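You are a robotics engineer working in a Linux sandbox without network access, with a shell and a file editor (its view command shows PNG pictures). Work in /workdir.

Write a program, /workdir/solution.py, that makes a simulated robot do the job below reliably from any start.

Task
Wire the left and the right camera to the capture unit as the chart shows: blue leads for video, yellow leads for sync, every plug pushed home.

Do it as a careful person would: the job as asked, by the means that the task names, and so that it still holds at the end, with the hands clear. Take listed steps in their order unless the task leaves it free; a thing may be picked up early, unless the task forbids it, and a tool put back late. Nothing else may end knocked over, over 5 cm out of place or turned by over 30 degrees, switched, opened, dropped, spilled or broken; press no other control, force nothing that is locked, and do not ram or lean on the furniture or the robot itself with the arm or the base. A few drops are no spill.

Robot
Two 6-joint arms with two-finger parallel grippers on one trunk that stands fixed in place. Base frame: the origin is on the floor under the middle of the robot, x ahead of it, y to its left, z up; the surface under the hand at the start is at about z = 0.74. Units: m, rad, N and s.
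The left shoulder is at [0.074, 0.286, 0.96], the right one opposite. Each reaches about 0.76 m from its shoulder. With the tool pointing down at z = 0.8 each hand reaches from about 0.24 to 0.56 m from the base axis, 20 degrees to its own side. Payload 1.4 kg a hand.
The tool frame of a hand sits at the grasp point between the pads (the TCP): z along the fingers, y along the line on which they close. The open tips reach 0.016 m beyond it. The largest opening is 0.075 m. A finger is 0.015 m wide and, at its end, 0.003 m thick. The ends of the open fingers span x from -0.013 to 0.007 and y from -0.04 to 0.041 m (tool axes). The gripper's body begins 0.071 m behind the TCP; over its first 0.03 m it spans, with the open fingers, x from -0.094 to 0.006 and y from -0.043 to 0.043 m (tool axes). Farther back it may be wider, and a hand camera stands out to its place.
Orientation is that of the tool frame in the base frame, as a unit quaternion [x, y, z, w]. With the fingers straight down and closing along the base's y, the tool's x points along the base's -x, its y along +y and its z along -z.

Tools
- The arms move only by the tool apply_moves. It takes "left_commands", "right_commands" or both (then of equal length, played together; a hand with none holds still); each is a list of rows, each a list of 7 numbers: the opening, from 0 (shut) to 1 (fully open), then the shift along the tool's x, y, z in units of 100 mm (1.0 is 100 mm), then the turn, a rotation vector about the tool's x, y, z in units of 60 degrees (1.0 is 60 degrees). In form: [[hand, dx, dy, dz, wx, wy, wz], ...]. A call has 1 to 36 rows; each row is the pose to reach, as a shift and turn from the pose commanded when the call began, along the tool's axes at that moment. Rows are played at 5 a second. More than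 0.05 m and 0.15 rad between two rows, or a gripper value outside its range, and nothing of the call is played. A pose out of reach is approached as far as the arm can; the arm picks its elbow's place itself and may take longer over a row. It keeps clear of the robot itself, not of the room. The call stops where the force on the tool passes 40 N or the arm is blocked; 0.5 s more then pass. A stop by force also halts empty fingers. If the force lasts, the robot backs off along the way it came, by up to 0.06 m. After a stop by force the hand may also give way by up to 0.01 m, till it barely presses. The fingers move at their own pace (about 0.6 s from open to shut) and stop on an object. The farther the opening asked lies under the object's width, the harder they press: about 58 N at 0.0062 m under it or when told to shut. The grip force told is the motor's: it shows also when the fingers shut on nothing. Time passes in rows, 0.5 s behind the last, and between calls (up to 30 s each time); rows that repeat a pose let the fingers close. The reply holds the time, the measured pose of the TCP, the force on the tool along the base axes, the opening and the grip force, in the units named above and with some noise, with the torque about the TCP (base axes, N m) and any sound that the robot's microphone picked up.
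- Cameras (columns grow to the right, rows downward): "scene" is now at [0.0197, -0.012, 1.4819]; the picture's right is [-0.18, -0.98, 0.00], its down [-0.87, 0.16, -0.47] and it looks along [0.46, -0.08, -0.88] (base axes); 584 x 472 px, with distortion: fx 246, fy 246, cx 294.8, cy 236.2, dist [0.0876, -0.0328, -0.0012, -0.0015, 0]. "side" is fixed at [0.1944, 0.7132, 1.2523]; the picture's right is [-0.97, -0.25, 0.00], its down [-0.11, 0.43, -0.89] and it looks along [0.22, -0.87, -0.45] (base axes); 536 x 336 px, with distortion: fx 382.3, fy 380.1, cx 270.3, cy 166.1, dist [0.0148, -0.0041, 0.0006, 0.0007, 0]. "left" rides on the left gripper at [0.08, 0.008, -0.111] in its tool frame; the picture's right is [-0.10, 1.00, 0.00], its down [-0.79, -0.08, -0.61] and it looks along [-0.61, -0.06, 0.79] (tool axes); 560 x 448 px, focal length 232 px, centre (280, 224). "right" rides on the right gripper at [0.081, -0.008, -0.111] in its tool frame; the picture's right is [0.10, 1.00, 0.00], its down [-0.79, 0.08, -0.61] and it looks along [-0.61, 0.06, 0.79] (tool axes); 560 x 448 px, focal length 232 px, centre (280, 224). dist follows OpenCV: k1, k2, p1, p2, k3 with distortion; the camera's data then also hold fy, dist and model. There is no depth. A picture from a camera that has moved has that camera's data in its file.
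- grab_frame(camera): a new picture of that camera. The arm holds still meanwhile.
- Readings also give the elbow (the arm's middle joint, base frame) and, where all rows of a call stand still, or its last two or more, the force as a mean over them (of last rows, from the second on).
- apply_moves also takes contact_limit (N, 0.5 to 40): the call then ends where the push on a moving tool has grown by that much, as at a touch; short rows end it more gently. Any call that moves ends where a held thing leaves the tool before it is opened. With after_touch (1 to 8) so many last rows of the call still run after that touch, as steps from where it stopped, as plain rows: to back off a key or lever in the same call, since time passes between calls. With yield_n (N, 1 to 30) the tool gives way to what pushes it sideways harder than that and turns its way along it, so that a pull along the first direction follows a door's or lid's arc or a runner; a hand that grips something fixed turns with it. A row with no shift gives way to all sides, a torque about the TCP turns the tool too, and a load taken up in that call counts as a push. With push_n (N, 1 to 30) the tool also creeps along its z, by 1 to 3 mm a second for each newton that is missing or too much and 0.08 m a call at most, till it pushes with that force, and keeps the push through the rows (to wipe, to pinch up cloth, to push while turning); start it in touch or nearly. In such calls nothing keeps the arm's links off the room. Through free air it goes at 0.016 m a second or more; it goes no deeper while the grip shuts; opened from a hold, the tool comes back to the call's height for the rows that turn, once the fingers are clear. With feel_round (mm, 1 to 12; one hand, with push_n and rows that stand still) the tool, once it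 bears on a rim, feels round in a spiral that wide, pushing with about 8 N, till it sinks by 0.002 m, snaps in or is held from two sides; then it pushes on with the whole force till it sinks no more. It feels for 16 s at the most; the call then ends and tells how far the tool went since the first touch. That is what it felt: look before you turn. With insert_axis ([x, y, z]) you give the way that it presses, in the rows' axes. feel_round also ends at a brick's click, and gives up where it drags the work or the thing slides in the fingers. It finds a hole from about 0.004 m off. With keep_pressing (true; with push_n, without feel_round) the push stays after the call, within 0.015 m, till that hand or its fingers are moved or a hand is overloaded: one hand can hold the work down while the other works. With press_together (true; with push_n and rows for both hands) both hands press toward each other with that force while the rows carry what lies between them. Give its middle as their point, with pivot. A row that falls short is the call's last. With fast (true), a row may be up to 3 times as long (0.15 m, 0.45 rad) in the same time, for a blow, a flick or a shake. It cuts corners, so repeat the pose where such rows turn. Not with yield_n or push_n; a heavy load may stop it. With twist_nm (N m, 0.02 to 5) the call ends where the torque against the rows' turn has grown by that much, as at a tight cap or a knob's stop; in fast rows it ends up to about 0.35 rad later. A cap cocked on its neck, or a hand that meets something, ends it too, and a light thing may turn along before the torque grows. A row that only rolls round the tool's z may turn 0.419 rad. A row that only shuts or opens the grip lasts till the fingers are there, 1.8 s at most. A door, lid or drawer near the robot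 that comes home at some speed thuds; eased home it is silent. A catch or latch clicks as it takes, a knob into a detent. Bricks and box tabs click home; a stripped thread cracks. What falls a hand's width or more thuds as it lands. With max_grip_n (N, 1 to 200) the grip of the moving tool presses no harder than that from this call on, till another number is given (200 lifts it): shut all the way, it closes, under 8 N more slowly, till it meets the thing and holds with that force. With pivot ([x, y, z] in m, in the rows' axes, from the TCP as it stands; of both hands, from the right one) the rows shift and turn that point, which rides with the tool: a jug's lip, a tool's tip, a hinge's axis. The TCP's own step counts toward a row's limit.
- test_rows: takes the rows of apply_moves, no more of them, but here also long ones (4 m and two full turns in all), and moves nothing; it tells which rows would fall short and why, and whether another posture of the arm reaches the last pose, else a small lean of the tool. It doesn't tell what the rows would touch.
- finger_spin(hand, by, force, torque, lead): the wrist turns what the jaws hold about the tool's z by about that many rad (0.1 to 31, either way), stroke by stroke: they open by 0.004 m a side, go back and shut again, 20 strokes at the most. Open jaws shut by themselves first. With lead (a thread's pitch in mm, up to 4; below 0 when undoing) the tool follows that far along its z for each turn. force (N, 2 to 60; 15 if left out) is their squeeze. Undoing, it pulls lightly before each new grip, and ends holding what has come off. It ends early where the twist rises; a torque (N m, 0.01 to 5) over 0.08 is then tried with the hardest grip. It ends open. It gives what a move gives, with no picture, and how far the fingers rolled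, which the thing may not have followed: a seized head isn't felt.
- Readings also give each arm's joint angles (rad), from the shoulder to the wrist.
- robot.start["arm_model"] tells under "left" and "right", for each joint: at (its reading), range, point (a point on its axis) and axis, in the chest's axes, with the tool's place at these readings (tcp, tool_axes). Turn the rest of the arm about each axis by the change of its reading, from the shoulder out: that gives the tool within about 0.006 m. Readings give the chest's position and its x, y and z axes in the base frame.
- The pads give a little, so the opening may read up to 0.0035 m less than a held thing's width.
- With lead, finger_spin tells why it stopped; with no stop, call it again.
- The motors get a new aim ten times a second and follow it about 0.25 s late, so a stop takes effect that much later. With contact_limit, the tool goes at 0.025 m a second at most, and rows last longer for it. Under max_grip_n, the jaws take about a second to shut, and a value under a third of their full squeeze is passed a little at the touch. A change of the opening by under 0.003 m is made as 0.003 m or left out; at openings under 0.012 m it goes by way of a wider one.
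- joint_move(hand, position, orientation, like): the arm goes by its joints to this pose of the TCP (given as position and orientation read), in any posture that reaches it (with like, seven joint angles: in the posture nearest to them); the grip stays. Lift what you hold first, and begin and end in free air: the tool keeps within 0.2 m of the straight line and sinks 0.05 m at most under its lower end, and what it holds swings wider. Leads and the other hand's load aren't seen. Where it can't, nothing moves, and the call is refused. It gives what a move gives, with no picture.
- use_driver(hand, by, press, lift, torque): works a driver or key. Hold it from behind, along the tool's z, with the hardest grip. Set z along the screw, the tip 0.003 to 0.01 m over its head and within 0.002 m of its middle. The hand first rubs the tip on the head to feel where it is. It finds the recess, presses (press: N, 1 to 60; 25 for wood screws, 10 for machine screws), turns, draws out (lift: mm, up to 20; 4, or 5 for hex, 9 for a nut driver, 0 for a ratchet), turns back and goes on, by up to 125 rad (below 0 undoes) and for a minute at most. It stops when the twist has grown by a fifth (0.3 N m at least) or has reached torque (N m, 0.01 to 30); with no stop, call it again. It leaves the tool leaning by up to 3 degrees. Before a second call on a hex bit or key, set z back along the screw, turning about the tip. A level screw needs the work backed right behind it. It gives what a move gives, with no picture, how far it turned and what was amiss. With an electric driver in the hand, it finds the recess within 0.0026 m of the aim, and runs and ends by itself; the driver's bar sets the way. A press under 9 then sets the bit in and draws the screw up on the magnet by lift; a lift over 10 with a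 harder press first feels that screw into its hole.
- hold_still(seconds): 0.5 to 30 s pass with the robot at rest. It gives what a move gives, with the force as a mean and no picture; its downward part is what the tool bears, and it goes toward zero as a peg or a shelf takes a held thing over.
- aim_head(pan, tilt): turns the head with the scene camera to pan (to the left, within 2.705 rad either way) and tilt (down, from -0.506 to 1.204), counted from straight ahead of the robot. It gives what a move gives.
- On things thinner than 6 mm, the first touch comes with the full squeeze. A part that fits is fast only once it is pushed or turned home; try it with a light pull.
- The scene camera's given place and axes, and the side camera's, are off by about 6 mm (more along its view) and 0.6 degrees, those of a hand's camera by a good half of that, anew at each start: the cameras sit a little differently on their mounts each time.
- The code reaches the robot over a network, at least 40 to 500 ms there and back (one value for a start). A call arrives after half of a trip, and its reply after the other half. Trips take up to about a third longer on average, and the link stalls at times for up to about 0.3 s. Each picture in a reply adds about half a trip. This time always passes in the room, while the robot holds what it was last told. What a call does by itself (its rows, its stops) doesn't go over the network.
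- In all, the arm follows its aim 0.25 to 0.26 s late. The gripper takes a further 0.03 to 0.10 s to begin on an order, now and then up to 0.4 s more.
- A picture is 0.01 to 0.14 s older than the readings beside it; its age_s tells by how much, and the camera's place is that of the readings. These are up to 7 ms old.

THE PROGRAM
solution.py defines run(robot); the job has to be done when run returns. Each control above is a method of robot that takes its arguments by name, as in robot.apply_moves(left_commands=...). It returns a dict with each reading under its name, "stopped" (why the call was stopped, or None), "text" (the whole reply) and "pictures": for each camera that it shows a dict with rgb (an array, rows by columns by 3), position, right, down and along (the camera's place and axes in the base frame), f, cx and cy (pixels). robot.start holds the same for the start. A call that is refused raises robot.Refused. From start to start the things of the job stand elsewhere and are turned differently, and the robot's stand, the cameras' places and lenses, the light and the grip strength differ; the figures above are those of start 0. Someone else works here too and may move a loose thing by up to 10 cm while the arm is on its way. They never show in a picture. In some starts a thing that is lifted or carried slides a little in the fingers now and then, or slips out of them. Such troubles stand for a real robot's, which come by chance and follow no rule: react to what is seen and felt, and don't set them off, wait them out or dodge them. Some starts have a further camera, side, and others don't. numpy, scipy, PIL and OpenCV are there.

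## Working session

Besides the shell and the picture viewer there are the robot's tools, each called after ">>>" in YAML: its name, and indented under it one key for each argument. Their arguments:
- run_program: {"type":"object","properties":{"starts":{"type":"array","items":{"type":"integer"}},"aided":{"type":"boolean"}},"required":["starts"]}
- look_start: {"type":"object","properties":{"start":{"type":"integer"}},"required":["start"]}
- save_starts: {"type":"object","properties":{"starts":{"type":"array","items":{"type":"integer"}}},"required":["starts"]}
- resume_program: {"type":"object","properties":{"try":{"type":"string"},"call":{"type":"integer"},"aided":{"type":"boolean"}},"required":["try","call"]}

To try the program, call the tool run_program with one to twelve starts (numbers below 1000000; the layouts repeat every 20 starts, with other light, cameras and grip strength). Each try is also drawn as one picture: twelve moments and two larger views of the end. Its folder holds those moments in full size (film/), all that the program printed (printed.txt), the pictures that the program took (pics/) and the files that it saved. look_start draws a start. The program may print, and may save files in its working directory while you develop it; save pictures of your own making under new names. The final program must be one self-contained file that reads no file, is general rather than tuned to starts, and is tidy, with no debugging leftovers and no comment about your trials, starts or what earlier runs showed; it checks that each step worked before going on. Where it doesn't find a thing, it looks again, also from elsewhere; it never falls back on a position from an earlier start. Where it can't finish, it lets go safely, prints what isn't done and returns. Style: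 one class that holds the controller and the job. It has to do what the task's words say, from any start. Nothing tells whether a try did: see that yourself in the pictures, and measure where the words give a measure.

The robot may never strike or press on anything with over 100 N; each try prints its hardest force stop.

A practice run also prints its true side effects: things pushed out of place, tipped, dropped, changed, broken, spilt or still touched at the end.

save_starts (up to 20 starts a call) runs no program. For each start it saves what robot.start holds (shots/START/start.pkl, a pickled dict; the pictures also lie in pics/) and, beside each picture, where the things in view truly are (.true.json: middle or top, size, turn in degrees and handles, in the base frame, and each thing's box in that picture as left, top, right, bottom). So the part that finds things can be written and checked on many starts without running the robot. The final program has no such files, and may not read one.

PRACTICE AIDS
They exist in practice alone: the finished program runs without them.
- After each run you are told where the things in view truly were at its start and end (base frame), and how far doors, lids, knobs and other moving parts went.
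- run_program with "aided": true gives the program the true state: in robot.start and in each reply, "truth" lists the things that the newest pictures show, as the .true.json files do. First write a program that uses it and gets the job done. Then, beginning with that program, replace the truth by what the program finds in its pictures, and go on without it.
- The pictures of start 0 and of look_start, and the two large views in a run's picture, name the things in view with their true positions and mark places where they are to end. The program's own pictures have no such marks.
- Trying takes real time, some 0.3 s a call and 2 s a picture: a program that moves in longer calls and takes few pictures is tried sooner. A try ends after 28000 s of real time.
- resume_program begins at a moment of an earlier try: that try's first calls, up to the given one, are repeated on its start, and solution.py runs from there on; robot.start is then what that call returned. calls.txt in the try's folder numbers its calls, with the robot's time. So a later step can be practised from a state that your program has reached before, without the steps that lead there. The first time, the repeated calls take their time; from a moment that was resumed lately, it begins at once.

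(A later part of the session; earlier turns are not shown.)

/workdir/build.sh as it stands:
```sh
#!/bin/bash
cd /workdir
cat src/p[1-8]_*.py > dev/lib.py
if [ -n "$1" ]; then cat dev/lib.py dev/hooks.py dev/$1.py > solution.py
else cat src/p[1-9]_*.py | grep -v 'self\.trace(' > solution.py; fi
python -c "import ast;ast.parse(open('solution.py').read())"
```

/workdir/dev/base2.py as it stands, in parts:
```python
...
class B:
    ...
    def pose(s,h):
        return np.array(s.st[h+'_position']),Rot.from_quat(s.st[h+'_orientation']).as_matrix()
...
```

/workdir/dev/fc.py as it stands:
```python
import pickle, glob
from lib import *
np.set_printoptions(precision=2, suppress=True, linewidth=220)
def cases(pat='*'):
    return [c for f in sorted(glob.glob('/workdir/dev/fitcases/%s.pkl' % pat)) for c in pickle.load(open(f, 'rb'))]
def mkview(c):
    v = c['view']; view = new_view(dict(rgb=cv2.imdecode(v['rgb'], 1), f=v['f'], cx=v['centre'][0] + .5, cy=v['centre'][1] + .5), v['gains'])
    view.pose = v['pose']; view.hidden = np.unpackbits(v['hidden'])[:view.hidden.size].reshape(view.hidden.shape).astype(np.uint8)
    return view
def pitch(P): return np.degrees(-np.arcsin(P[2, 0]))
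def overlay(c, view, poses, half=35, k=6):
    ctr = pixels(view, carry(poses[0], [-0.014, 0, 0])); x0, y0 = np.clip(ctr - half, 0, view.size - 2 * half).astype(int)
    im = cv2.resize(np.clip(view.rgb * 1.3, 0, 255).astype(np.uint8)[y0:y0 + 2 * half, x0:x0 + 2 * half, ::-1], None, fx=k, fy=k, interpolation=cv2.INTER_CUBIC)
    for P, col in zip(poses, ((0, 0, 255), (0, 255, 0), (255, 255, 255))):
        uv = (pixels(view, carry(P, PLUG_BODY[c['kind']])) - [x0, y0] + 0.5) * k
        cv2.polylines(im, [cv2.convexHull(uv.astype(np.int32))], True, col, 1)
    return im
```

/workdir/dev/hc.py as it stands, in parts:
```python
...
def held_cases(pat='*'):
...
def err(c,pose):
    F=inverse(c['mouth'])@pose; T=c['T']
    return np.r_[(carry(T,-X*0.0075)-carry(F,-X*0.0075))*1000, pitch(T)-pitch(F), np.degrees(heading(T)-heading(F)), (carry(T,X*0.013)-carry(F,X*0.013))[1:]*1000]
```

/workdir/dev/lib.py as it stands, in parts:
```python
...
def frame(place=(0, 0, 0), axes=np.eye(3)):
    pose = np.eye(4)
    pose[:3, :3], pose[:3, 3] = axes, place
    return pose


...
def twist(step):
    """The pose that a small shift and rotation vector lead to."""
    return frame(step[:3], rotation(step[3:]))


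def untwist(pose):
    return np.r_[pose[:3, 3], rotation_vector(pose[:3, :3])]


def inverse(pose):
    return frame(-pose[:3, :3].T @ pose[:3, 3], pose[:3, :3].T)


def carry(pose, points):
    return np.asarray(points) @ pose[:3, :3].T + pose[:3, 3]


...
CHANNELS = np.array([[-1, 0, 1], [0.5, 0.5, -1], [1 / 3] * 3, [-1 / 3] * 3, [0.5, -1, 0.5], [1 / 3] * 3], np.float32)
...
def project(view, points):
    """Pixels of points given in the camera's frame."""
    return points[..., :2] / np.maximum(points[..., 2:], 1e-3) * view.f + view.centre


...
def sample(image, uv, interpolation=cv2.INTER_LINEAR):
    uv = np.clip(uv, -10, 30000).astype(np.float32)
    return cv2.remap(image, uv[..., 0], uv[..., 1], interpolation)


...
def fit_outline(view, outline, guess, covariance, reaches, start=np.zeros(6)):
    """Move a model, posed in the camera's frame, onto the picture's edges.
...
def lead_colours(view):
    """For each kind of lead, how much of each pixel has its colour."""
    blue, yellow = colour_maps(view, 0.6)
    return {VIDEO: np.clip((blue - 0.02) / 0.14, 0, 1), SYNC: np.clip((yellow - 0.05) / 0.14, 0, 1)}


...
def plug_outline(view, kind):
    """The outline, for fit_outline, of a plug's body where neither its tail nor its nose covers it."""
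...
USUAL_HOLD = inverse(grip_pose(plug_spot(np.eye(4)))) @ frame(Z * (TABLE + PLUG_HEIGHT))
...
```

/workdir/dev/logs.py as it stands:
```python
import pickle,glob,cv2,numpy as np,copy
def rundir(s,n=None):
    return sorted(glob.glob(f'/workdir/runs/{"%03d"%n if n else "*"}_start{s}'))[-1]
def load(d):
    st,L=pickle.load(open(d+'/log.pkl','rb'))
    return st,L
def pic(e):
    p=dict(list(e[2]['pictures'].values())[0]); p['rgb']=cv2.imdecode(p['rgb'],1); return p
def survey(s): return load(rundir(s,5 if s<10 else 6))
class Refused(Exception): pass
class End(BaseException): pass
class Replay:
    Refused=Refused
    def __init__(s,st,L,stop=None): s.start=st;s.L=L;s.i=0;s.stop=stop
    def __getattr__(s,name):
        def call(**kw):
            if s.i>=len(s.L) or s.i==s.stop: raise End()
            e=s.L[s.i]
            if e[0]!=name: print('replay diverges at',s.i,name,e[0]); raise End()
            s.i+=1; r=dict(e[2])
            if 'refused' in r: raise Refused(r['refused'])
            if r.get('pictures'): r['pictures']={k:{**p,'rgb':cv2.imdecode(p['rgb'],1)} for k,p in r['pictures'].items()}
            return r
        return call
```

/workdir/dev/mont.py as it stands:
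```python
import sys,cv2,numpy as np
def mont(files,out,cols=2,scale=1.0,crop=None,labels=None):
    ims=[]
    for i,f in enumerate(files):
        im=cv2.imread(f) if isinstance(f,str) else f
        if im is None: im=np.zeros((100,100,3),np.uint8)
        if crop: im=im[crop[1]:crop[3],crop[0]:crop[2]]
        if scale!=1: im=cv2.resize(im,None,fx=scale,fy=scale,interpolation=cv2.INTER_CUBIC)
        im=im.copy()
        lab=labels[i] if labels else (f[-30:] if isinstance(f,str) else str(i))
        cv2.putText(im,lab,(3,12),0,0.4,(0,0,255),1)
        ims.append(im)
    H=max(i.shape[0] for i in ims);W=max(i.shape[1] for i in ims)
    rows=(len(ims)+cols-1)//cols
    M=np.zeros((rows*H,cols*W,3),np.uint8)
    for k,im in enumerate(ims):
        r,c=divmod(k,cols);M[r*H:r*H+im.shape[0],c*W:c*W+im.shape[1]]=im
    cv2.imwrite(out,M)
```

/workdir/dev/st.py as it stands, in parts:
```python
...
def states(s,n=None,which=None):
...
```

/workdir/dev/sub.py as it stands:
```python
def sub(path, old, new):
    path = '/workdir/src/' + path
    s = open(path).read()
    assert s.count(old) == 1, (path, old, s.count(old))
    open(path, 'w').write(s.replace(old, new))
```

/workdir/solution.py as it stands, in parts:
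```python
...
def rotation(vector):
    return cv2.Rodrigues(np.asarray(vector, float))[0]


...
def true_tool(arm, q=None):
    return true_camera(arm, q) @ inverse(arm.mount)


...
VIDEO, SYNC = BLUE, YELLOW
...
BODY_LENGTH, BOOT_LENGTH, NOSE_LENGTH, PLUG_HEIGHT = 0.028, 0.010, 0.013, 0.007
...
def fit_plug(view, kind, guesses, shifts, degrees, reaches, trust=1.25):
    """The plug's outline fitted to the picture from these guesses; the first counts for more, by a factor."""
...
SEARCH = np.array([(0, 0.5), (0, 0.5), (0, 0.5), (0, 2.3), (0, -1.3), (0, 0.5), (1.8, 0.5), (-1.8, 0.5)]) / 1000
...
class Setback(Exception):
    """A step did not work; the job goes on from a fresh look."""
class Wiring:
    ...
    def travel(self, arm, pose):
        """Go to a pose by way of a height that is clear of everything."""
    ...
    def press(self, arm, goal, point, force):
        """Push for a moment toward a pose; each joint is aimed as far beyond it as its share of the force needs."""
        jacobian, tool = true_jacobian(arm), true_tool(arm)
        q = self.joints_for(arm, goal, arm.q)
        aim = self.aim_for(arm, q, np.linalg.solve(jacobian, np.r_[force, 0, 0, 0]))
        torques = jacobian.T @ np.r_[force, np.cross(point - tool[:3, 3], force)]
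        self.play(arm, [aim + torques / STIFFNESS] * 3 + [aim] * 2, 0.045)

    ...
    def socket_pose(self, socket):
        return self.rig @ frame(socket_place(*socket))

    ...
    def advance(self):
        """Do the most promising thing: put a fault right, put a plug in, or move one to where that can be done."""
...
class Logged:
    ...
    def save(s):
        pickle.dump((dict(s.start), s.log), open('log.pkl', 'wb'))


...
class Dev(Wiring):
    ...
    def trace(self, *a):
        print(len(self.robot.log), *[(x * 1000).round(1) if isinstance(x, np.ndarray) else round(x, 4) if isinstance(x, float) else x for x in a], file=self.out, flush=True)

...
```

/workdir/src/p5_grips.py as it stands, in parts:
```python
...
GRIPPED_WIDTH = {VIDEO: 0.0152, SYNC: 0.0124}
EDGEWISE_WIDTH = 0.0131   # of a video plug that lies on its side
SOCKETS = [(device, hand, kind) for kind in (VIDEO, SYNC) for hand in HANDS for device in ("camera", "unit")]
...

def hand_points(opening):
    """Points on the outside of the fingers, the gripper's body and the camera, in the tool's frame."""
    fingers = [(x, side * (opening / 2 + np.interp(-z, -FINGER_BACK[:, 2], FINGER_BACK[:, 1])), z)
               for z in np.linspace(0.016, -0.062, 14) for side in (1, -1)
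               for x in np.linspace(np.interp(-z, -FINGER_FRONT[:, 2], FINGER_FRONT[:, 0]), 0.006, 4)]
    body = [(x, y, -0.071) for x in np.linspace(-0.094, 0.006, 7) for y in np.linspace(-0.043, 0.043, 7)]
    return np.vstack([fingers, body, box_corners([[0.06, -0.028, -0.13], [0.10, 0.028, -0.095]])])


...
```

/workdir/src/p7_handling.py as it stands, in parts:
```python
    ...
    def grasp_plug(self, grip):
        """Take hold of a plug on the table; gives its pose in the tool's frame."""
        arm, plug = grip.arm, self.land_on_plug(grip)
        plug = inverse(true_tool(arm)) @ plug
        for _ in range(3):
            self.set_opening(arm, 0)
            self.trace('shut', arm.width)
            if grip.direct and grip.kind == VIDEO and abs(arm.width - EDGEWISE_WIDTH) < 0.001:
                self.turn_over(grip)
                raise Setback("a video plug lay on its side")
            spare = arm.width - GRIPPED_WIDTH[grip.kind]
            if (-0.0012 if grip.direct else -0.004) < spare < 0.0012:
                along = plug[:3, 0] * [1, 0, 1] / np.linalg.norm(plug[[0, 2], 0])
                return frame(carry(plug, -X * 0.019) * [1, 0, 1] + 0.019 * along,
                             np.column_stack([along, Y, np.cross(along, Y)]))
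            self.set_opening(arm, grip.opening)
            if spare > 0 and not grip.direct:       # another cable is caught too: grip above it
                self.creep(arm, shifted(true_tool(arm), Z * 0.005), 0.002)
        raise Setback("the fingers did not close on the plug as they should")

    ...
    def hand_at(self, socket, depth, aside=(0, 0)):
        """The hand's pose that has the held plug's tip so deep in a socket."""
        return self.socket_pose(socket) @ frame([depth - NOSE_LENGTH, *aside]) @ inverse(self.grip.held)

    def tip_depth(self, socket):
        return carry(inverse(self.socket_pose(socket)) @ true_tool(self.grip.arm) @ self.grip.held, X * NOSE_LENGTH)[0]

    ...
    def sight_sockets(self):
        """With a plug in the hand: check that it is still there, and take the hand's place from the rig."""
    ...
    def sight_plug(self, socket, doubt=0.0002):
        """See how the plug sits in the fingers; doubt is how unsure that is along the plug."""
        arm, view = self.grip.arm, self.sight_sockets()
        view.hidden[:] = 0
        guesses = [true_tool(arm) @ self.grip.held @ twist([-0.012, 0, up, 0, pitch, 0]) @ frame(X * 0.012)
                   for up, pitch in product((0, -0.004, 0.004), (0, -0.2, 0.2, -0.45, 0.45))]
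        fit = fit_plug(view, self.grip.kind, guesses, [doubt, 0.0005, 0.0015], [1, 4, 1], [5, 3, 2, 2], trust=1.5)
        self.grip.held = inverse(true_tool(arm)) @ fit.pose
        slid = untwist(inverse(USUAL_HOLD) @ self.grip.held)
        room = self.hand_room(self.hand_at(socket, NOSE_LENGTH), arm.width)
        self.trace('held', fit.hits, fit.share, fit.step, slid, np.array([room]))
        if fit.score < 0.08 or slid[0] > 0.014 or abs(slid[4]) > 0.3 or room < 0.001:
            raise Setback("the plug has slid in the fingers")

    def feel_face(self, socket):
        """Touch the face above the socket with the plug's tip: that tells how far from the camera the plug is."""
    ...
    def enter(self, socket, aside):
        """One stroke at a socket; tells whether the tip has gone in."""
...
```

```bash
cd /workdir/dev && cat > t44.py <<'E'
from hc import *
import lib,sys
from multiprocessing import Pool
C=[c for c in held_cases() if not (c['n']==24 and c['s']==15 and c['c']<120)]
def squared(held):
    along = held[:3, 0] * [1, 0, 1] / np.linalg.norm(held[[0, 2], 0])
    return frame(carry(held, -X * 0.019) * [1, 0, 1] + 0.019 * along, np.column_stack([along, Y, np.cross(along, Y)]))
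def fits(c):
    view=mkview(c); view.colours=lead_colours(view); kind=c['kind']
    base=c['tool']@squared(inverse(c['tool'])@c['plug'])
    G=[base @ twist([-0.012, 0, up, 0, p, 0]) @ frame(X * 0.012) for up, p in product((0, -0.004, 0.004), (0, -0.2, 0.2, -0.45, 0.45))]
    cov=np.diag(np.r_[c['args'][0],np.radians([1,4,0.3])]**2)
    outline,tint=plug_outline(view,kind),view.rgb@CHANNELS[kind]; out=[]
    for g in G:
        f=fit_outline(view,outline,inverse(view.pose)@g,cov,[5,3,2,2])
        if f.hits<=8: out.append(None); continue
        points,normals,_=outline(f.pose); uv=project(view,carry(f.pose,points))[None]
        out.append(dict(pose=view.pose@f.pose,share=f.share,hits=f.hits,step=f.step,con=(sample(tint,uv+1.5*normals)-sample(tint,uv-1.5*normals))[0],
            o2=sample(view.colours[kind],uv-2*normals)[0],o3=sample(view.colours[kind],uv-3*normals)[0],i2=sample(view.colours[kind],uv+2*normals)[0]))
    return out
if __name__=='__main__':
    with Pool(2) as p: R=p.map(fits,C)
    for c in C: c.pop('view')
    pickle.dump((C,R),open('/tmp/t44.pkl','wb'))
E
time python t44.py; cat > t45.py <<'E'
from hc import *
C,R=pickle.load(open('/tmp/t44.pkl','rb'))
scores={'old':lambda f:f['share']*np.clip(f['con']/5,0,1).mean()**3,
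 'o3':lambda f:f['share']*(np.clip(f['con']/5,0,1)*np.clip((1-f['o3'])/0.3,0,1)).mean()**3,
 'o3b':lambda f:f['share']*(np.clip(f['con']/5,0,1)*np.clip((1-f['o3'])/0.6,0,1)).mean()**3,
 'o2':lambda f:f['share']*(np.clip(f['con']/5,0,1)*np.clip((1-f['o2'])/0.3,0,1)).mean()**3,
 'io':lambda f:f['share']*(np.clip((f['i2']-f['o3'])/0.2,0,1)).mean()**3,
 'io2':lambda f:f['share']*(np.clip((f['i2']-f['o2'])/0.1,0,1)).mean()**3,
}
for name,sc in scores.items():
  for trust in (1.5,):
    E=[];bad=[];S=[]
    for c,fs in zip(C,R):
        s=[0 if f is None else sc(f)*(trust if i==0 else 1) for i,f in enumerate(fs)]; f=fs[int(np.argmax(s))]
        e=err(c,f['pose']); E.append(np.r_[c['kind'],e]); S.append(sc(f))
        if abs(e[3])>4.5: bad.append('%d:%d:%d k%d %.0f s%.2f'%(c['n'],c['s'],c['c'],c['kind'],e[3],sc(f)))
    E=np.array(E); print(name,trust,len(bad),bad,np.percentile(S,[0,1,5,50]))
    for k in (0,1):
        A=E[(E[:,0]==k)&(np.abs(E[:,4])<4.5),1:]; print('   ',k,np.median(A,0),A.std(0))
E
python t45.py
```

```text
old 1.5 26 ['24:4:124 k1 -40 s0.26', '24:4:370 k1 10 s0.37', '24:4:375 k1 12 s0.39', '24:4:380 k1 12 s0.39', '24:4:403 k1 14 s0.43', '24:4:496 k1 11 s0.45', '24:6:430 k1 26 s0.29', '24:6:493 k1 36 s0.32', '24:6:521 k1 15 s0.21', '24:7:209 k0 5 s0.67', '24:12:268 k1 -5 s0.65', '24:12:298 k1 5 s0.30', '24:14:184 k0 -12 s0.64', '26:24:38 k0 -25 s0.66', '26:24:43 k0 -29 s0.52', '26:24:48 k0 -29 s0.48', '26:24:52 k0 -29 s0.45', '26:24:57 k0 -28 s0.46', '26:24:77 k0 -7 s0.65', '26:24:82 k0 -5 s0.61', '26:24:86 k0 -29 s0.54', '26:24:91 k0 -29 s0.48', '26:24:96 k0 -28 s0.56', '26:24:101 k0 -9 s0.74', '26:24:290 k0 -5 s0.86', '26:30:280 k1 -20 s0.96'] [0.21 0.32 0.49 0.74]
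    0 [-0.35 -0.23 -0.28 -0.79 -0.03 -0.24  0.1 ] [0.99 0.4  0.57 1.06 0.65 0.52 0.63]
    1 [ 0.04 -0.28 -0.47  0.62  0.1  -0.22 -0.66] [1.34 0.85 0.98 1.07 1.84 1.03 0.9 ]
o3 1.5 26 ['24:4:124 k1 -40 s0.25', '24:4:370 k1 10 s0.37', '24:4:375 k1 12 s0.39', '24:4:380 k1 12 s0.39', '24:4:403 k1 14 s0.43', '24:4:496 k1 11 s0.45', '24:6:430 k1 26 s0.29', '24:6:493 k1 36 s0.32', '24:6:521 k1 15 s0.21', '24:7:209 k0 5 s0.67', '24:12:268 k1 -5 s0.65', '24:12:298 k1 5 s0.30', '24:14:184 k0 -12 s0.64', '26:24:38 k0 -25 s0.59', '26:24:43 k0 -29 s0.46', '26:24:48 k0 -9 s0.71', '26:24:52 k0 -10 s0.65', '26:24:57 k0 -28 s0.43', '26:24:77 k0 -7 s0.65', '26:24:82 k0 -5 s0.61', '26:24:86 k0 -29 s0.48', '26:24:91 k0 -5 s0.69', '26:24:96 k0 -28 s0.50', '26:24:101 k0 -9 s0.74', '26:24:290 k0 -5 s0.86', '26:30:280 k1 -20 s0.96'] [0.21 0.32 0.5  0.74]
    0 [-0.35 -0.23 -0.28 -0.79 -0.03 -0.24  0.1 ] [0.99 0.4  0.57 1.06 0.65 0.52 0.63]
    1 [ 0.04 -0.28 -0.47  0.62  0.1  -0.22 -0.66] [1.34 0.85 0.98 1.07 1.84 1.03 0.9 ]
o3b 1.5 25 ['24:4:124 k1 -40 s0.24', '24:4:370 k1 10 s0.37', '24:4:375 k1 12 s0.39', '24:4:380 k1 12 s0.39', '24:4:403 k1 14 s0.43', '24:4:496 k1 11 s0.45', '24:6:430 k1 26 s0.27', '24:6:493 k1 36 s0.32', '24:6:521 k1 15 s0.21', '24:7:209 k0 5 s0.67', '24:12:268 k1 -5 s0.65', '24:12:298 k1 5 s0.30', '24:14:184 k0 -12 s0.64', '26:24:38 k0 -25 s0.58', '26:24:43 k0 -29 s0.46', '26:24:48 k0 -9 s0.71', '26:24:52 k0 -10 s0.65', '26:24:57 k0 -28 s0.42', '26:24:77 k0 -7 s0.65', '26:24:82 k0 -5 s0.61', '26:24:86 k0 -29 s0.48', '26:24:91 k0 -5 s0.69', '26:24:96 k0 -28 s0.50', '26:24:101 k0 -9 s0.74', '26:24:290 k0 -5 s0.86'] [0.21 0.32 0.5  0.74]
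    0 [-0.35 -0.23 -0.28 -0.79 -0.03 -0.24  0.1 ] [0.99 0.4  0.57 1.06 0.65 0.52 0.63]
    1 [ 0.04 -0.28 -0.47  0.61  0.1  -0.22 -0.67] [1.34 0.85 0.98 1.07 1.83 1.03 0.9 ]
o2 1.5 26 ['24:4:124 k1 -40 s0.25', '24:4:370 k1 10 s0.37', '24:4:375 k1 12 s0.39', '24:4:380 k1 12 s0.39', '24:4:403 k1 14 s0.43', '24:4:496 k1 11 s0.45', '24:6:430 k1 26 s0.27', '24:6:493 k1 36 s0.32', '24:6:521 k1 15 s0.21', '24:7:209 k0 5 s0.67', '24:12:268 k1 -5 s0.65', '24:12:298 k1 5 s0.30', '24:14:184 k0 -12 s0.64', '26:24:38 k0 -25 s0.59', '26:24:43 k0 -29 s0.46', '26:24:48 k0 -9 s0.71', '26:24:52 k0 -10 s0.65', '26:24:57 k0 -28 s0.43', '26:24:77 k0 -7 s0.65', '26:24:82 k0 -5 s0.61', '26:24:86 k0 -29 s0.48', '26:24:91 k0 -5 s0.69', '26:24:96 k0 -28 s0.50', '26:24:101 k0 -9 s0.74', '26:24:290 k0 -5 s0.86', '26:30:280 k1 -20 s0.96'] [0.21 0.32 0.5  0.74]
    0 [-0.35 -0.23 -0.28 -0.79 -0.03 -0.24  0.1 ] [0.99 0.4  0.57 1.06 0.65 0.52 0.63]
    1 [ 0.04 -0.28 -0.47  0.62  0.1  -0.22 -0.66] [1.34 0.85 0.98 1.07 1.84 1.03 0.9 ]
io 1.5 27 ['24:4:124 k1 -40 s0.23', '24:4:496 k1 11 s0.37', '24:6:430 k1 26 s0.20', '24:6:493 k1 5 s0.23', '24:6:521 k1 15 s0.08', '24:7:209 k0 5 s0.67', '24:10:94 k1 -22 s0.78', '24:10:99 k1 -23 s0.74', '24:12:258 k1 -9 s0.32', '24:12:298 k1 5 s0.30', '24:14:35 k1 -18 s0.73', '24:14:40 k1 -18 s0.86', '24:14:184 k0 -12 s0.65', '26:20:35 k1 -20 s0.92', '26:24:38 k0 -25 s0.59', '26:24:43 k0 -29 s0.46', '26:24:48 k0 -9 s0.71', '26:24:52 k0 -10 s0.65', '26:24:57 k0 -28 s0.43', '26:24:77 k0 -7 s0.65', '26:24:82 k0 -5 s0.61', '26:24:86 k0 -29 s0.48', '26:24:91 k0 -5 s0.69', '26:24:96 k0 -28 s0.50', '26:24:101 k0 -9 s0.74', '26:24:290 k0 -5 s0.86', '26:30:280 k1 -20 s0.96'] [0.08 0.24 0.49 0.74]
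    0 [-0.35 -0.23 -0.28 -0.79 -0.03 -0.24  0.1 ] [0.99 0.4  0.57 1.06 0.65 0.52 0.63]
    1 [ 0.04 -0.27 -0.46  0.64  0.11 -0.19 -0.65] [1.33 0.85 0.61 1.03 1.99 1.05 0.5 ]
io2 1.5 22 ['24:4:124 k1 -40 s0.24', '24:4:496 k1 11 s0.38', '24:6:430 k1 26 s0.18', '24:6:521 k1 15 s0.10', '24:7:209 k0 5 s0.67', '24:10:94 k1 -22 s0.78', '24:12:258 k1 -9 s0.35', '24:12:298 k1 5 s0.39', '24:14:184 k0 -12 s0.65', '26:24:38 k0 -25 s0.59', '26:24:43 k0 -29 s0.46', '26:24:48 k0 -9 s0.71', '26:24:52 k0 -10 s0.65', '26:24:57 k0 -28 s0.43', '26:24:77 k0 -7 s0.65', '26:24:82 k0 -5 s0.61', '26:24:86 k0 -29 s0.48', '26:24:91 k0 -5 s0.69', '26:24:96 k0 -28 s0.50', '26:24:101 k0 -9 s0.74', '26:24:290 k0 -5 s0.86', '26:30:280 k1 -20 s0.96'] [0.1  0.32 0.54 0.74]
    0 [-0.35 -0.23 -0.28 -0.79 -0.03 -0.24  0.1 ] [0.99 0.4  0.57 1.06 0.65 0.52 0.63]
    1 [ 0.04 -0.29 -0.46  0.63  0.11 -0.2  -0.65] [1.33 0.84 0.61 1.09 2.   1.04 0.53]
real	0m23.347s
user	0m44.209s
sys	0m0.674s
```

```bash
cd /workdir/dev && cat > t46.py <<'E'
from hc import *
from mont import mont
C0,R=pickle.load(open('/tmp/t44.pkl','rb'))
C=[c for c in held_cases() if not (c['n']==24 and c['s']==15 and c['c']<120)]
sc=lambda f:f['share']*np.clip(f['con']/5,0,1).mean()**3
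ims=[];labs=[]
for c,fs in zip(C,R):
    if '%d:%d:%d'%(c['n'],c['s'],c['c']) in '26:30:280 24:14:184 24:7:209 26:24:290 24:4:124 24:4:375 24:6:430 26:24:38 26:24:77 24:12:268 24:10:94 26:20:35'.split():
        s=[0 if f is None else sc(f)*(1.5 if i==0 else 1) for i,f in enumerate(fs)]; f=fs[int(np.argmax(s))]
        ims.append(overlay(c,mkview(c),[f['pose'],fs[0]['pose'],c['mouth']@c['T']],half=32,k=6)); labs.append('%d:%d:%d %.2f %.2f'%(c['n'],c['s'],c['c'],sc(f),sc(fs[0])))
        print(labs[-1],untwist(inverse(USUAL_HOLD)@inverse(c['tool'])@c['mouth']@c['T'])*1000, untwist(inverse(USUAL_HOLD)@inverse(c['tool'])@f['pose'])*1000,c['first'])
mont(ims,'/workdir/view/a.png',4,1.0,labels=labs)
E
python t46.py
```

```text
24:4:124 0.26 0.13 [   7.84   -2.82   -5.53  -15.33   -5.01 -109.94] [ -2.07   0.39 -12.96  -0.66 687.97  -0.6 ] True
24:4:375 0.39 0.39 [  0.39   0.5   -0.25  -4.83 212.26 104.82] [ 0.8   0.33 -0.69 -0.1  -1.51  0.27] False
24:6:430 0.29 0.29 [  0.6    0.15   0.39   1.38 252.64  12.37] [   0.04    0.16   -3.53   -0.14 -204.7     0.11] False
24:7:209 0.67 0.67 [ -2.7    0.38   0.08  15.48 -10.21  15.67] [ -2.24   0.16   0.99  12.66 -90.34   3.07] False
24:10:94 0.53 0.53 [ 1.87  0.44 -1.84 -7.52  0.25  1.34] [-1.29  0.23 -0.07  0.41  6.32 -4.04] True
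24:12:268 0.65 0.39 [ -0.36  -0.11  -1.46  -4.25 252.1    3.19] [ -4.36  -0.18  -0.39  -0.13 346.67   0.62] False
24:14:184 0.64 0.64 [   2.03   -0.23    2.15   -5.18 -446.72    1.85] [   3.55    0.13    2.39    0.92 -233.44   -0.6 ] True
26:20:35 0.61 0.61 [  0.25  -0.24  -1.18 -12.1    6.82   2.05] [-1.62  0.2  -0.51  0.86 -0.13 -0.7 ] True
26:24:38 0.66 0.11 [  -3.73    0.11   -7.75    2.   -357.02    5.73] [  0.34  -0.29  -9.35 -12.34  75.32  -6.63] True
26:24:77 0.65 0.43 [  -3.86   -0.23   -7.93   10.26 -362.11   -4.33] [  -3.64    0.21   -6.53    1.05 -248.69   -0.76] False
26:24:290 0.86 0.86 [ -4.41  -0.18  -0.33  14.21 -30.03  -6.58] [-3.56  0.01 -1.36 14.29 51.7  -4.22] False
26:30:280 0.96 0.62 [ 3.55 -0.35 -1.78 -8.83 12.5  -6.49] [ -1.07  -0.32 -10.33  -0.33 362.02  -0.59] True
```

View /workdir/view/a.png

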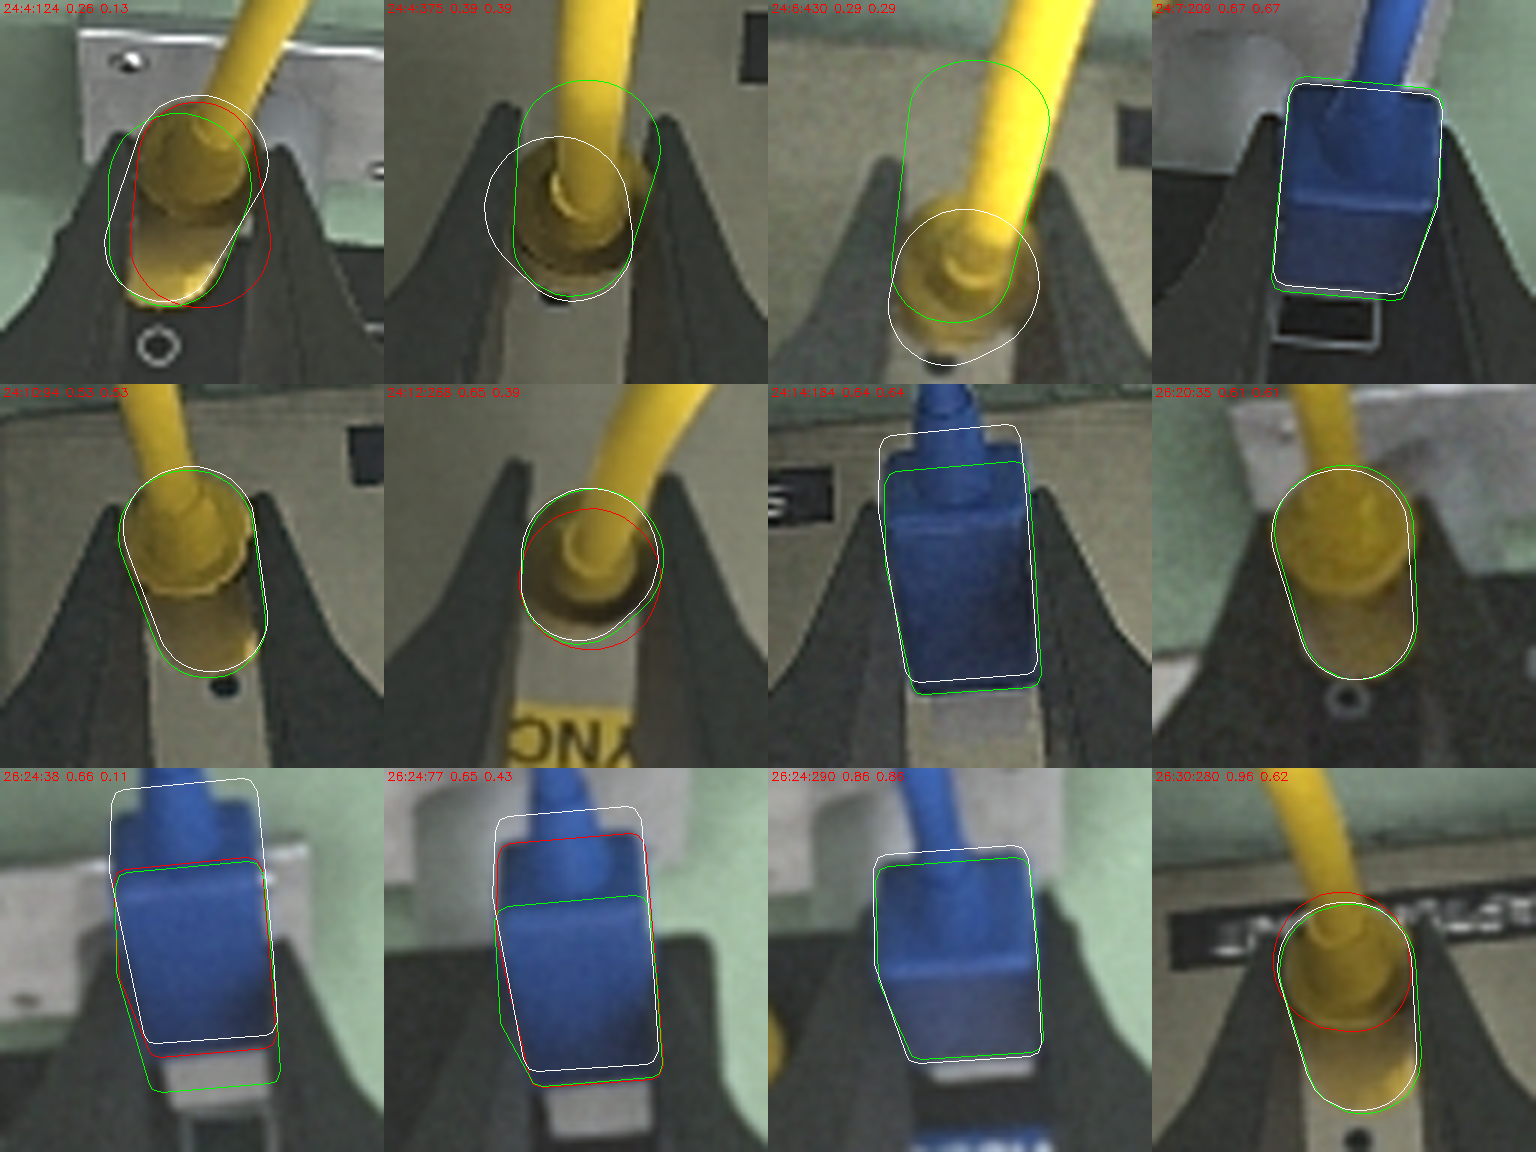

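```bash
cd /workdir/dev && cat x_resume.py sub.py; grep -E "SURVEY|PLUG IN" ../runs/026_start25/trace.txt | cut -c1-120; python - <<'E'
from logs import *
st,L=load(rundir(22,26))
for i in (135,136,137,152,155):
    n,kw,r=L[i]; print(i+1,n,np.round(kw.get('left_commands',0),2).tolist()); print(r['text'][:700])
E
```

```text
def run(robot):
    d, k, rounds = RESUME
    robot = Logged(robot)
    S = pickle.load(open('/workdir/runs/%s/states.pkl' % d, 'rb'))[k]
    keep, robot.start = robot.start, pickle.load(open('/workdir/runs/%s/log.pkl' % d, 'rb'))[0]
    w = Dev(robot); robot.start = keep
    w.out = open('trace.txt', 'w'); w.states = []
    w.rig, w.arms, w.depths, w.leads = S['rig'], S['arms'], S['depths'], S['leads']
    setbacks = 0
    try:
        for _ in range(rounds):
            try:
                w.survey(SURVEY_SHIFTS[setbacks % 3])
                if len(w.depths) == 8 and not w.faults(): break
                w.advance(); w.grip, setbacks = None, 0
            except Setback as e:
                print('Setback', e); w.trace('SETBACK', e); setbacks += w.grip is None; w.let_go()
    finally:
        robot.save(); w.out.close(); pickle.dump(w.states, open('states.pkl', 'wb'))
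def sub(path, old, new):
    path = '/workdir/src/' + path
    s = open(path).read()
    assert s.count(old) == 1, (path, old, s.count(old))
    open(path, 'w').write(s.replace(old, new))
26 SURVEY 0 0 c9 byinf pp | 0 c13 byinf pp | 1 c21 by20 pp | 1 c21 by20 pp []
26 PLUG IN 0.29 ('camera', 'left', 1) left (-20, 35, 0) 0.0332 [495.1 463.7 747. ] 102.0
54 SURVEY 1 0 c9 byinf pp | 0 c14 byinf pp | 1 c19 by15 pS | 1 c17 by15 pp [-0.4]
54 PLUG IN -0.59 ('unit', 'left', 1) left (10, 35, 0) 0.0308 [422.3 -58.8 747. ] -114.0
84 SURVEY 2 0 c9 by63 pp | 0 c13 by63 pp | 1 c17 by17 pp | 1 c16 by17 SS [-0.3  0. ]
84 PLUG IN 0.95 ('camera', 'right', 0) right (0, 35, 0) 0.0312 [ 395.5 -233.9  747. ] -84.0
112 SURVEY 3 0 c9 by38 pp | 0 c17 by38 pS | 1 c15 by17 pp | 1 c15 by17 SS [-0.4 -0.4 -0.1]
112 PLUG IN -0.7 ('unit', 'right', 0) left (0, 35, 0) 0.0312 [436.2 255.3 747. ] 54.0
140 SURVEY 4 0 c8 by58 pp | 0 c12 by58 SS | 1 c16 by27 pp | 1 c15 by27 SS [-0.7  0.1 -0.4 -0.1]
140 PLUG IN 1.14 ('camera', 'right', 1) right (0, 35, 0) 0.0284 [ 491.  -102.1  747. ] -60.0
176 SURVEY 5 0 c9 by78 pp | 0 c13 by78 SS | 1 c23 by59 pS | 1 c25 by59 SS [-0.6  0.1 -0.5 -0.3 -0.9]
176 PLUG IN -0.7 ('unit', 'right', 1) left (0, 35, 0) 0.0284 [362. 312. 747.] 90.0
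207 SURVEY 6 0 c9 by79 pp | 0 c14 by79 SS | 1 c31 by52 SS | 1 c21 by52 SS [-0.5  0.1 -0.2 -0.2 -0.8 -0.3]
207 PLUG IN 1.82 ('camera', 'left', 0) left (0, 35, 0) 0.0312 [293.5 403.9 747. ] 84.0
242 SURVEY 7 0 c15 byinf pS | 0 c15 byinf SS | 1 c26 by56 SS | 1 c22 by56 SS [-0.5 -0.4  0.1 -0.5 -0.2 -0.9 -0.2]
242 PLUG IN -0.69 ('unit', 'left', 0) left (0, 35, 0) 0.0312 [268.5 -31.9 747. ] -96.0
272 SURVEY 8 0 c15 by109 SS | 0 c12 by109 SS | 1 c27 by55 SS | 1 c23 by55 SS [-0.6 -0.1 -0.5  0.2 -0.5 -0.2 -0.9 -0.4]
136 apply_moves [[0.0, -0.29, -0.01, 0.02, 0.01, -0.09, 0.01], [0.0, -0.59, -0.03, 0.02, 0.01, -0.18, 0.01], [0.0, -0.59, -0.03, 0.02, 0.01, -0.18, 0.01], [0.0, -0.59, -0.03, 0.02, 0.01, -0.18, 0.01], [0.0, -0.24, -0.02, 0.03, 0.01, -0.06, 0.01], [0.0, 0.1, -0.01, 0.0, 0.0, 0.05, -0.0], [0.0, 0.1, -0.01, 0.0, 0.0, 0.05, -0.0]]
time: 314.9
left_position: [0.4568, 0.3468, 0.8126]
left_orientation: [-0.032, 0.947, -0.004, 0.318]
left_contact_force: [-4.1, -0.7, 1.6]
left_torque: [0.0, -0.11, -0.1]
left_grip_width: 0.015
left_grasp_force: 59.3
left_joint angles: [-0.143, 0.351, 0.0, 2.239, -0.093, 1.496, -0.051]
left_elbow: [0.1699, 0.3159, 1.2081]
right_position: [0.256, -0.4223, 0.9642]
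right_orientation: [0.242, 0.97, 0.027, -0.009]
right_contact_force: [1.7, -0.3, 0.7]
right_torque: [0.01, 0.05, -0.04]
right_grip_width: 0.0749
right_grasp_force: 0.1
right_joint angles: [-0.574, 0.044, 0.0, 1.85, 1.281, 1.525, -0.086]
right_elbow: [0.0861, -0.3169, 1.224]
left joints allow a turn about the tool's z of: [2.094, -2.0
137 apply_moves [[0.0, -0.36, -0.01, 0.01, 0.0, -0.11, 0.01], [0.0, -0.71, -0.03, -0.01, 0.01, -0.23, 0.02], [0.0, -1.07, -0.04, -0.07, 0.02, -0.34, 0.03], [0.0, -1.41, -0.06, -0.17, 0.02, -0.46, 0.04], [0.0, -1.75, -0.09, -0.31, 0.03, -0.57, 0.05], [0.0, -1.75, -0.09, -0.31, 0.03, -0.57, 0.05], [0.0, -1.75, -0.09, -0.31, 0.03, -0.57, 0.05], [0.0, -1.42, -0.07, -0.17, 0.02, -0.46, 0.04], [0.0, -1.08, -0.05, -0.06, 0.02, -0.34, 0.03], [0.0, -0.74, -0.03, 0.0, 0.01, -0.23, 0.02], [0.0, -0.39, -0.01, 0.04, 0.01, -0.11, 0.01], [0.0, -0.04, -0.0, 0.03, 0.0, -0.0, -0.0], [0.0, -0.04, -0.0, 0.03, 0.0, -0.0, -0.0]]
time: 318.3
left_position: [0.4583, 0.3466, 0.8128]
left_orientation: [-0.031, 0.949, -0.004, 0.313]
left_contact_force: [-7.4, -0.3, 2.9]
left_torque: [0.1, -0.17, -0.1]
left_grip_width: 0.015
left_grasp_force: 59.3
left_joint angles: [-0.141, 0.36, 0.0, 2.22, -0.072, 1.499, -0.051]
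left_elbow: [0.172, 0.316, 1.2069]
right_position: [0.256, -0.4223, 0.9642]
right_orientation: [0.242, 0.97, 0.027, -0.008]
right_contact_force: [1.3, -0.6, 0.9]
right_torque: [0.0, 0.05, -0.03]
right_grip_width: 0.0749
right_grasp_force: 0.1
right_joint angles: [-0.574, 0.044, 0.0, 1.852, 1.281, 1.525, -0.086]
right_elbow: [0.0861, -0.3169, 1.224]
left joints allow a turn about the tool's z of: [2.094, -2.094]

138 apply_moves [[0.0, -0.35, -0.01, 0.01, 0.01, -0.11, 0.01], [0.0, -0.7, -0.02, -0.03, 0.01, -0.23, 0.02], [0.0, -1.05, -0.04, -0.09, 0.02, -0.34, 0.03], [0.0, -1.39, -0.06, -0.2, 0.02, -0.46, 0.04], [0.0, -1.71, -0.09, -0.34, 0.03, -0.57, 0.05], [0.0, -2.03, -0.11, -0.51, 0.03, -0.69, 0.06], [0.0, -2.03, -0.11, -0.51, 0.03, -0.69, 0.06], [0.0, -2.03, -0.11, -0.51, 0.03, -0.69, 0.06], [0.0, -1.71, -0.09, -0.34, 0.03, -0.57, 0.05], [0.0, -1.39, -0.06, -0.2, 0.02, -0.46, 0.04], [0.0, -1.05, -0.04, -0.09, 0.02, -0.34, 0.03], [0.0, -0.7, -0.02, -0.03, 0.01, -0.23, 0.02], [0.0, -0.35, -0.01, 0.01, 0.01, -0.11, 0.01], [0.0, 0.0, -0.0, 0.0, 0.0, -0.0, -0.0], [0.0, 0.0, -0.0, 0.0, 0.0, -0.0, -0.0]]
time: 320.6
left_position: [0.4597, 0.3463, 0.8142]
left_orientation: [-0.03, 0.948, -0.005, 0.316]
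left_contact_force: [-0.3, -0.5, 0.7]
left_torque: [0.13, -0.04, -0.05]
left_grip_width: 0.015
left_grasp_force: 59.0
left_joint angles: [-0.14, 0.356, 0.0, 2.218, -0.072, 1.497, -0.052]
left_elbow: [0.1708, 0.3161, 1.207]
right_position: [0.2557, -0.4222, 0.9643]
right_orientation: [0.242, 0.97, 0.027, -0.009]
right_contact_force: [-0.3, 1.3, -0.1]
right_torque: [-0.02, 0.02, -0.01]
right_grip_width: 0.0749
right_grasp_force: 0.0
right_joint angles: [-0.574, 0.044, 0.0, 1.85, 1.283, 1.525, -0.086]
right_elbow: [0.0861, -0.3169, 1.224]
left joints allow a turn about the tool's z of: [2.094, -2
153 apply_moves [[0.0, 0.34, 0.02, -0.08, 0.01, 0.1, -0.01], [0.0, 0.67, 0.03, -0.19, 0.01, 0.2, -0.03], [0.0, 0.67, 0.03, -0.19, 0.01, 0.2, -0.03], [0.0, 0.67, 0.03, -0.19, 0.01, 0.2, -0.03], [0.0, 0.36, 0.04, -0.12, 0.01, 0.09, -0.02], [0.0, 0.03, 0.04, -0.08, 0.02, -0.02, -0.01], [0.0, 0.03, 0.04, -0.08, 0.02, -0.02, -0.01]]
time: 341.0
left_position: [0.4603, 0.3489, 0.813]
left_orientation: [-0.026, 0.941, -0.001, 0.337]
left_contact_force: [8.6, -1.0, -7.6]
left_torque: [0.19, 0.37, 0.04]
left_grip_width: 0.015
left_grasp_force: 58.7
left_joint angles: [-0.147, 0.349, 0.0, 2.264, -0.154, 1.492, -0.065]
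left_elbow: [0.169, 0.3158, 1.208]
right_position: [0.2554, -0.4221, 0.9642]
right_orientation: [0.242, 0.97, 0.027, -0.009]
right_contact_force: [0.3, 0.2, 0.4]
right_torque: [0.01, 0.01, -0.05]
right_grip_width: 0.0749
right_grasp_force: 0.0
right_joint angles: [-0.574, 0.044, 0.0, 1.852, 1.283, 1.525, -0.086]
right_elbow: [0.0861, -0.3169, 1.224]
left joints allow a turn about the tool's z of: [1.92, -2.094]
156 apply_moves [[0.0, 0.35, -0.0, -0.05, -0.0, 0.12, -0.01], [0.0, 0.69, -0.01, -0.13, -0.0, 0.23, -0.02], [0.0, 1.01, -0.03, -0.25, -0.0, 0.35, -0.03], [0.0, 1.31, -0.04, -0.4, -0.0, 0.46, -0.04], [0.0, 1.6, -0.06, -0.58, -0.0, 0.58, -0.05], [0.0, 1.85, -0.08, -0.79, -0.0, 0.69, -0.06], [0.0, 1.85, -0.08, -0.79, -0.0, 0.69, -0.06], [0.0, 1.85, -0.08, -0.79, -0.0, 0.69, -0.06], [0.0, 1.6, -0.06, -0.58, -0.0, 0.58, -0.05], [0.0, 1.31, -0.04, -0.4, -0.0, 0.46, -0.04], [0.0, 1.01, -0.03, -0.25, -0.0, 0.35, -0.03], [0.0, 0.69, -0.01, -0.13, -0.0, 0.23, -0.02], [0.0, 0.35, -0.0, -0.05, -0.0, 0.12, -0.01], [0.0, 0.0, 0.0, 0.0, -0.0, 0.0, 0.0], [0.0, 0.0, 0.0, 0.0, -0.0, 0.0, 0.0]]
time: 350.5
left_position: [0.4369, 0.3523, 0.802]
left_orientation: [-0.034, 0.953, -0.003, 0.302]
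left_contact_force: [0.0, -0.3, -2.3]
left_torque: [0.05, 0.11, 0.04]
left_grip_width: 0.015
left_grasp_force: 58.7
left_joint angles: [-0.164, 0.339, 0.0, 2.295, -0.101, 1.492, -0.068]
left_elbow: [0.166, 0.3181, 1.209]
right_position: [0.2554, -0.4221, 0.9642]
right_orientation: [0.242, 0.97, 0.027, -0.009]
right_contact_force: [1.1, 0.0, 0.3]
right_torque: [0.01, -0.01, 0.01]
right_grip_width: 0.0749
right_grasp_force: 0.0
right_joint angles: [-0.574, 0.044, 0.0, 1.852, 1.281, 1.525, -0.086]
right_elbow: [0.0861, -0.3169, 1.224]
left joints allow a turn about the tool's z of: [1.92, -2.094]
```

```bash
cd /workdir/dev && cp -r ../src src_backup_0740 && python - <<'E'
from sub import sub
sub('p5_grips.py','''def hand_points(opening):''','''def squared_hold(held):
    """A plug's pose in the tool's frame once the flat pads have centred it and turned it parallel to them."""
    along = held[:3, 0] * [1, 0, 1] / np.linalg.norm(held[[0, 2], 0])
    return frame(carry(held, -X * 0.019) * [1, 0, 1] + 0.019 * along, np.column_stack([along, Y, np.cross(along, Y)]))


def hand_points(opening):''')
sub('p5_grips.py','''EDGEWISE_WIDTH =''','''# How a held plug's pose differs from that of its outline, whose far edge is blurred and in shadow.
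OUTLINE_OFFSET = {VIDEO: twist([0, 0, -0.0002, 0, -0.014, 0]), SYNC: twist([0, 0, -0.0005, 0, 0.011, 0])}
EDGEWISE_WIDTH =''')
sub('p7_handling.py','''                along = plug[:3, 0] * [1, 0, 1] / np.linalg.norm(plug[[0, 2], 0])
                return frame(carry(plug, -X * 0.019) * [1, 0, 1] + 0.019 * along,
                             np.column_stack([along, Y, np.cross(along, Y)]))
''','''                return squared_hold(plug)
''')
sub('p7_handling.py','''        arm, view = self.grip.arm, self.sight_sockets()
        view.hidden[:] = 0
        guesses = [true_tool(arm) @ self.grip.held @ twist([-0.012, 0, up, 0, pitch, 0]) @ frame(X * 0.012)
                   for up, pitch in product((0, -0.004, 0.004), (0, -0.2, 0.2, -0.45, 0.45))]
        fit = fit_plug(view, self.grip.kind, guesses, [doubt, 0.0005, 0.0015], [1, 4, 1], [5, 3, 2, 2], trust=1.5)
        self.grip.held = inverse(true_tool(arm)) @ fit.pose
''','''        arm, kind, view = self.grip.arm, self.grip.kind, self.sight_sockets()
        view.hidden[:] = 0
        held, swing = (squared_hold(self.grip.held), 0.3) if kind == VIDEO else (self.grip.held, 1)
        guesses = [true_tool(arm) @ held @ twist([-0.012, 0, up, 0, pitch, 0]) @ frame(X * 0.012)
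                   for up, pitch in product((0, -0.004, 0.004), (0, -0.2, 0.2, -0.45, 0.45))]
        fit = fit_plug(view, kind, guesses, [doubt, 0.0005, 0.0015], [1, 4, swing], [5, 3, 2, 2], trust=1.5)
        self.grip.held = inverse(true_tool(arm)) @ fit.pose @ OUTLINE_OFFSET[kind]
''')
E
cat > x_rock.py <<'E'


class Rock(Dev):
    error = (0, 0)

    def sight_plug(self, socket, doubt=0.0002):
        if getattr(self, 'clean', None) is not None: self.grip.held = self.clean
        Dev.sight_plug(self, socket, doubt)
        self.clean = self.grip.held
        self.grip.held = self.grip.held @ frame(X * NOSE_LENGTH) @ frame(0, rotation(np.radians([0, *self.error]))) @ frame(-X * NOSE_LENGTH)

    def rock(self, socket, depth, force, pitch, yaw, height):
        mouth = self.socket_pose(socket)
        goal = mouth @ frame(0, rotation(np.radians([0, pitch, yaw]))) @ frame(X * (depth - NOSE_LENGTH)) @ inverse(self.grip.held)
        self.press(self.grip.arm, goal, mouth[:3, 3] + Z * height, force * mouth[:3, 0])
        self.trace('rock', force, pitch, yaw, untwist(inverse(mouth) @ true_tool(self.grip.arm) @ self.clean @ frame(X * NOSE_LENGTH)), self.snapped)

    def plug_in(self, grip, socket):
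        arm = grip.arm
        grip.held = self.grasp_plug(grip)
        self.travel(arm, self.hand_at(socket, -0.04, (0, 0.013)))
        self.feel_face(socket); self.clean = grip.held
        for self.error, pushes, pulls in PLAN:
            self.trace('ERROR', self.error)
            for aside in SEARCH:
                if self.enter(socket, aside): break
            else:
                continue
            for force, pitch, yaw in pushes:
                self.rock(socket, NOSE_LENGTH, force, pitch, yaw, -0.006)
                if self.snapped: break
            for force, pitch, yaw in pulls:
                self.rock(socket, 0.003, -force, pitch, yaw, 0.0)
                if self.tip_depth(socket) < 0.002: break
            else:
                raise Setback('stuck')


def run(robot):
    d, k = RESUME
    robot = Logged(robot)
    S = pickle.load(open('/workdir/runs/%s/states.pkl' % d, 'rb'))[k]
    keep, robot.start = robot.start, pickle.load(open('/workdir/runs/%s/log.pkl' % d, 'rb'))[0]
    w = Rock(robot); robot.start = keep
    w.out = open('trace.txt', 'w'); w.states = []
    w.rig, w.arms, w.depths, w.leads = S['rig'], S['arms'], S['depths'], S['leads']
    try:
        w.advance()
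    finally:
        robot.save(); w.out.close()
E
cd .. && ./build.sh x_rock && cat >> solution.py <<'E'
RESUME = ('026_start25', 6)
def pulls(p, y): return [(6, 0, 0), (9, 0, 0)] + [(9, a, b) for a, b in ((3, 0), (-3, 0), (6, 0), (-6, 0), (0, 2.5), (0, -2.5))] + [(f, p, y) for f in (12, 15, 18, 22, 26)]
ROCKS = [(20, 0, 0), (24, 0, 0), (24, 3, 0), (24, -3, 0), (24, 6, 0), (24, -6, 0), (24, 0, 2.5), (24, 0, -2.5)]
PLAN = [((4, 0), ROCKS[:2], pulls(4, 0)), ((-4, 0), ROCKS[:2], pulls(-4, 0)), ((0, 3), ROCKS[:2], pulls(0, 3)),
        ((4, 0), ROCKS, pulls(4, 0)), ((-4, 0), ROCKS, pulls(-4, 0)), ((7, 0), ROCKS, pulls(7, 0)), ((-7, 0), ROCKS, pulls(-7, 0)), ((0, 3), ROCKS, pulls(0, 3))]
E
```

```text
(no output)
```

>>> resume_program:
  try: "026_start25"
  call: 207
  aided: true

```text
start 25: the program ran to its end; ended at 750 s after 130 calls; force stops 0; side effects: sw lead0 a is still touched; picture: runs/027_start25/film.png
truly, at the start (base frame, m): video lead middle [0.294, 0.138, 0.743]; video plug middle [0.304, 0.386, 0.747], turned -2.0 degrees; video plug middle [0.285, -0.111, 0.747], turned 178.0 degrees; sync lead middle [0.453, 0.162, 0.744]; sync plug middle [0.388, 0.414, 0.747], turned 12.0 degrees; sync plug middle [0.51, -0.092, 0.747], turned -169.0 degrees; video lead middle [0.418, 0.029, 0.744]; video plug middle [0.479, 0.266, 0.748], turned -25.0 degrees; video plug middle [0.409, -0.219, 0.747], turned -178.0 degrees; sync lead middle [0.494, 0.194, 0.743]; sync plug middle [0.511, 0.447, 0.747], turned 13.0 degrees; sync plug middle [0.44, -0.057, 0.747], turned 175.0 degrees
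truly, at the end (base frame, m): video lead middle [0.338, 0.215, 0.759]; video plug middle [0.503, 0.348, 0.801], turned -93.0 degrees; video plug middle [0.282, -0.014, 0.747], turned -179.0 degrees; sync lead middle [0.434, -0.009, 0.776]; sync plug middle [0.523, 0.012, 0.795], turned 90.0 degrees; sync plug middle [0.523, -0.168, 0.8], turned 88.0 degrees; video lead middle [0.411, -0.005, 0.764]; video plug middle [0.522, 0.116, 0.795], turned -90.0 degrees; video plug middle [0.522, -0.132, 0.8], turned -90.0 degrees; sync lead middle [0.43, 0.141, 0.774]; sync plug middle [0.523, 0.311, 0.8], turned -89.0 degrees; sync plug middle [0.523, 0.063, 0.795], turned -89.0 degrees; wiring chart middle [0.779, 0.083, 0.873], turned -89.0 degrees
```

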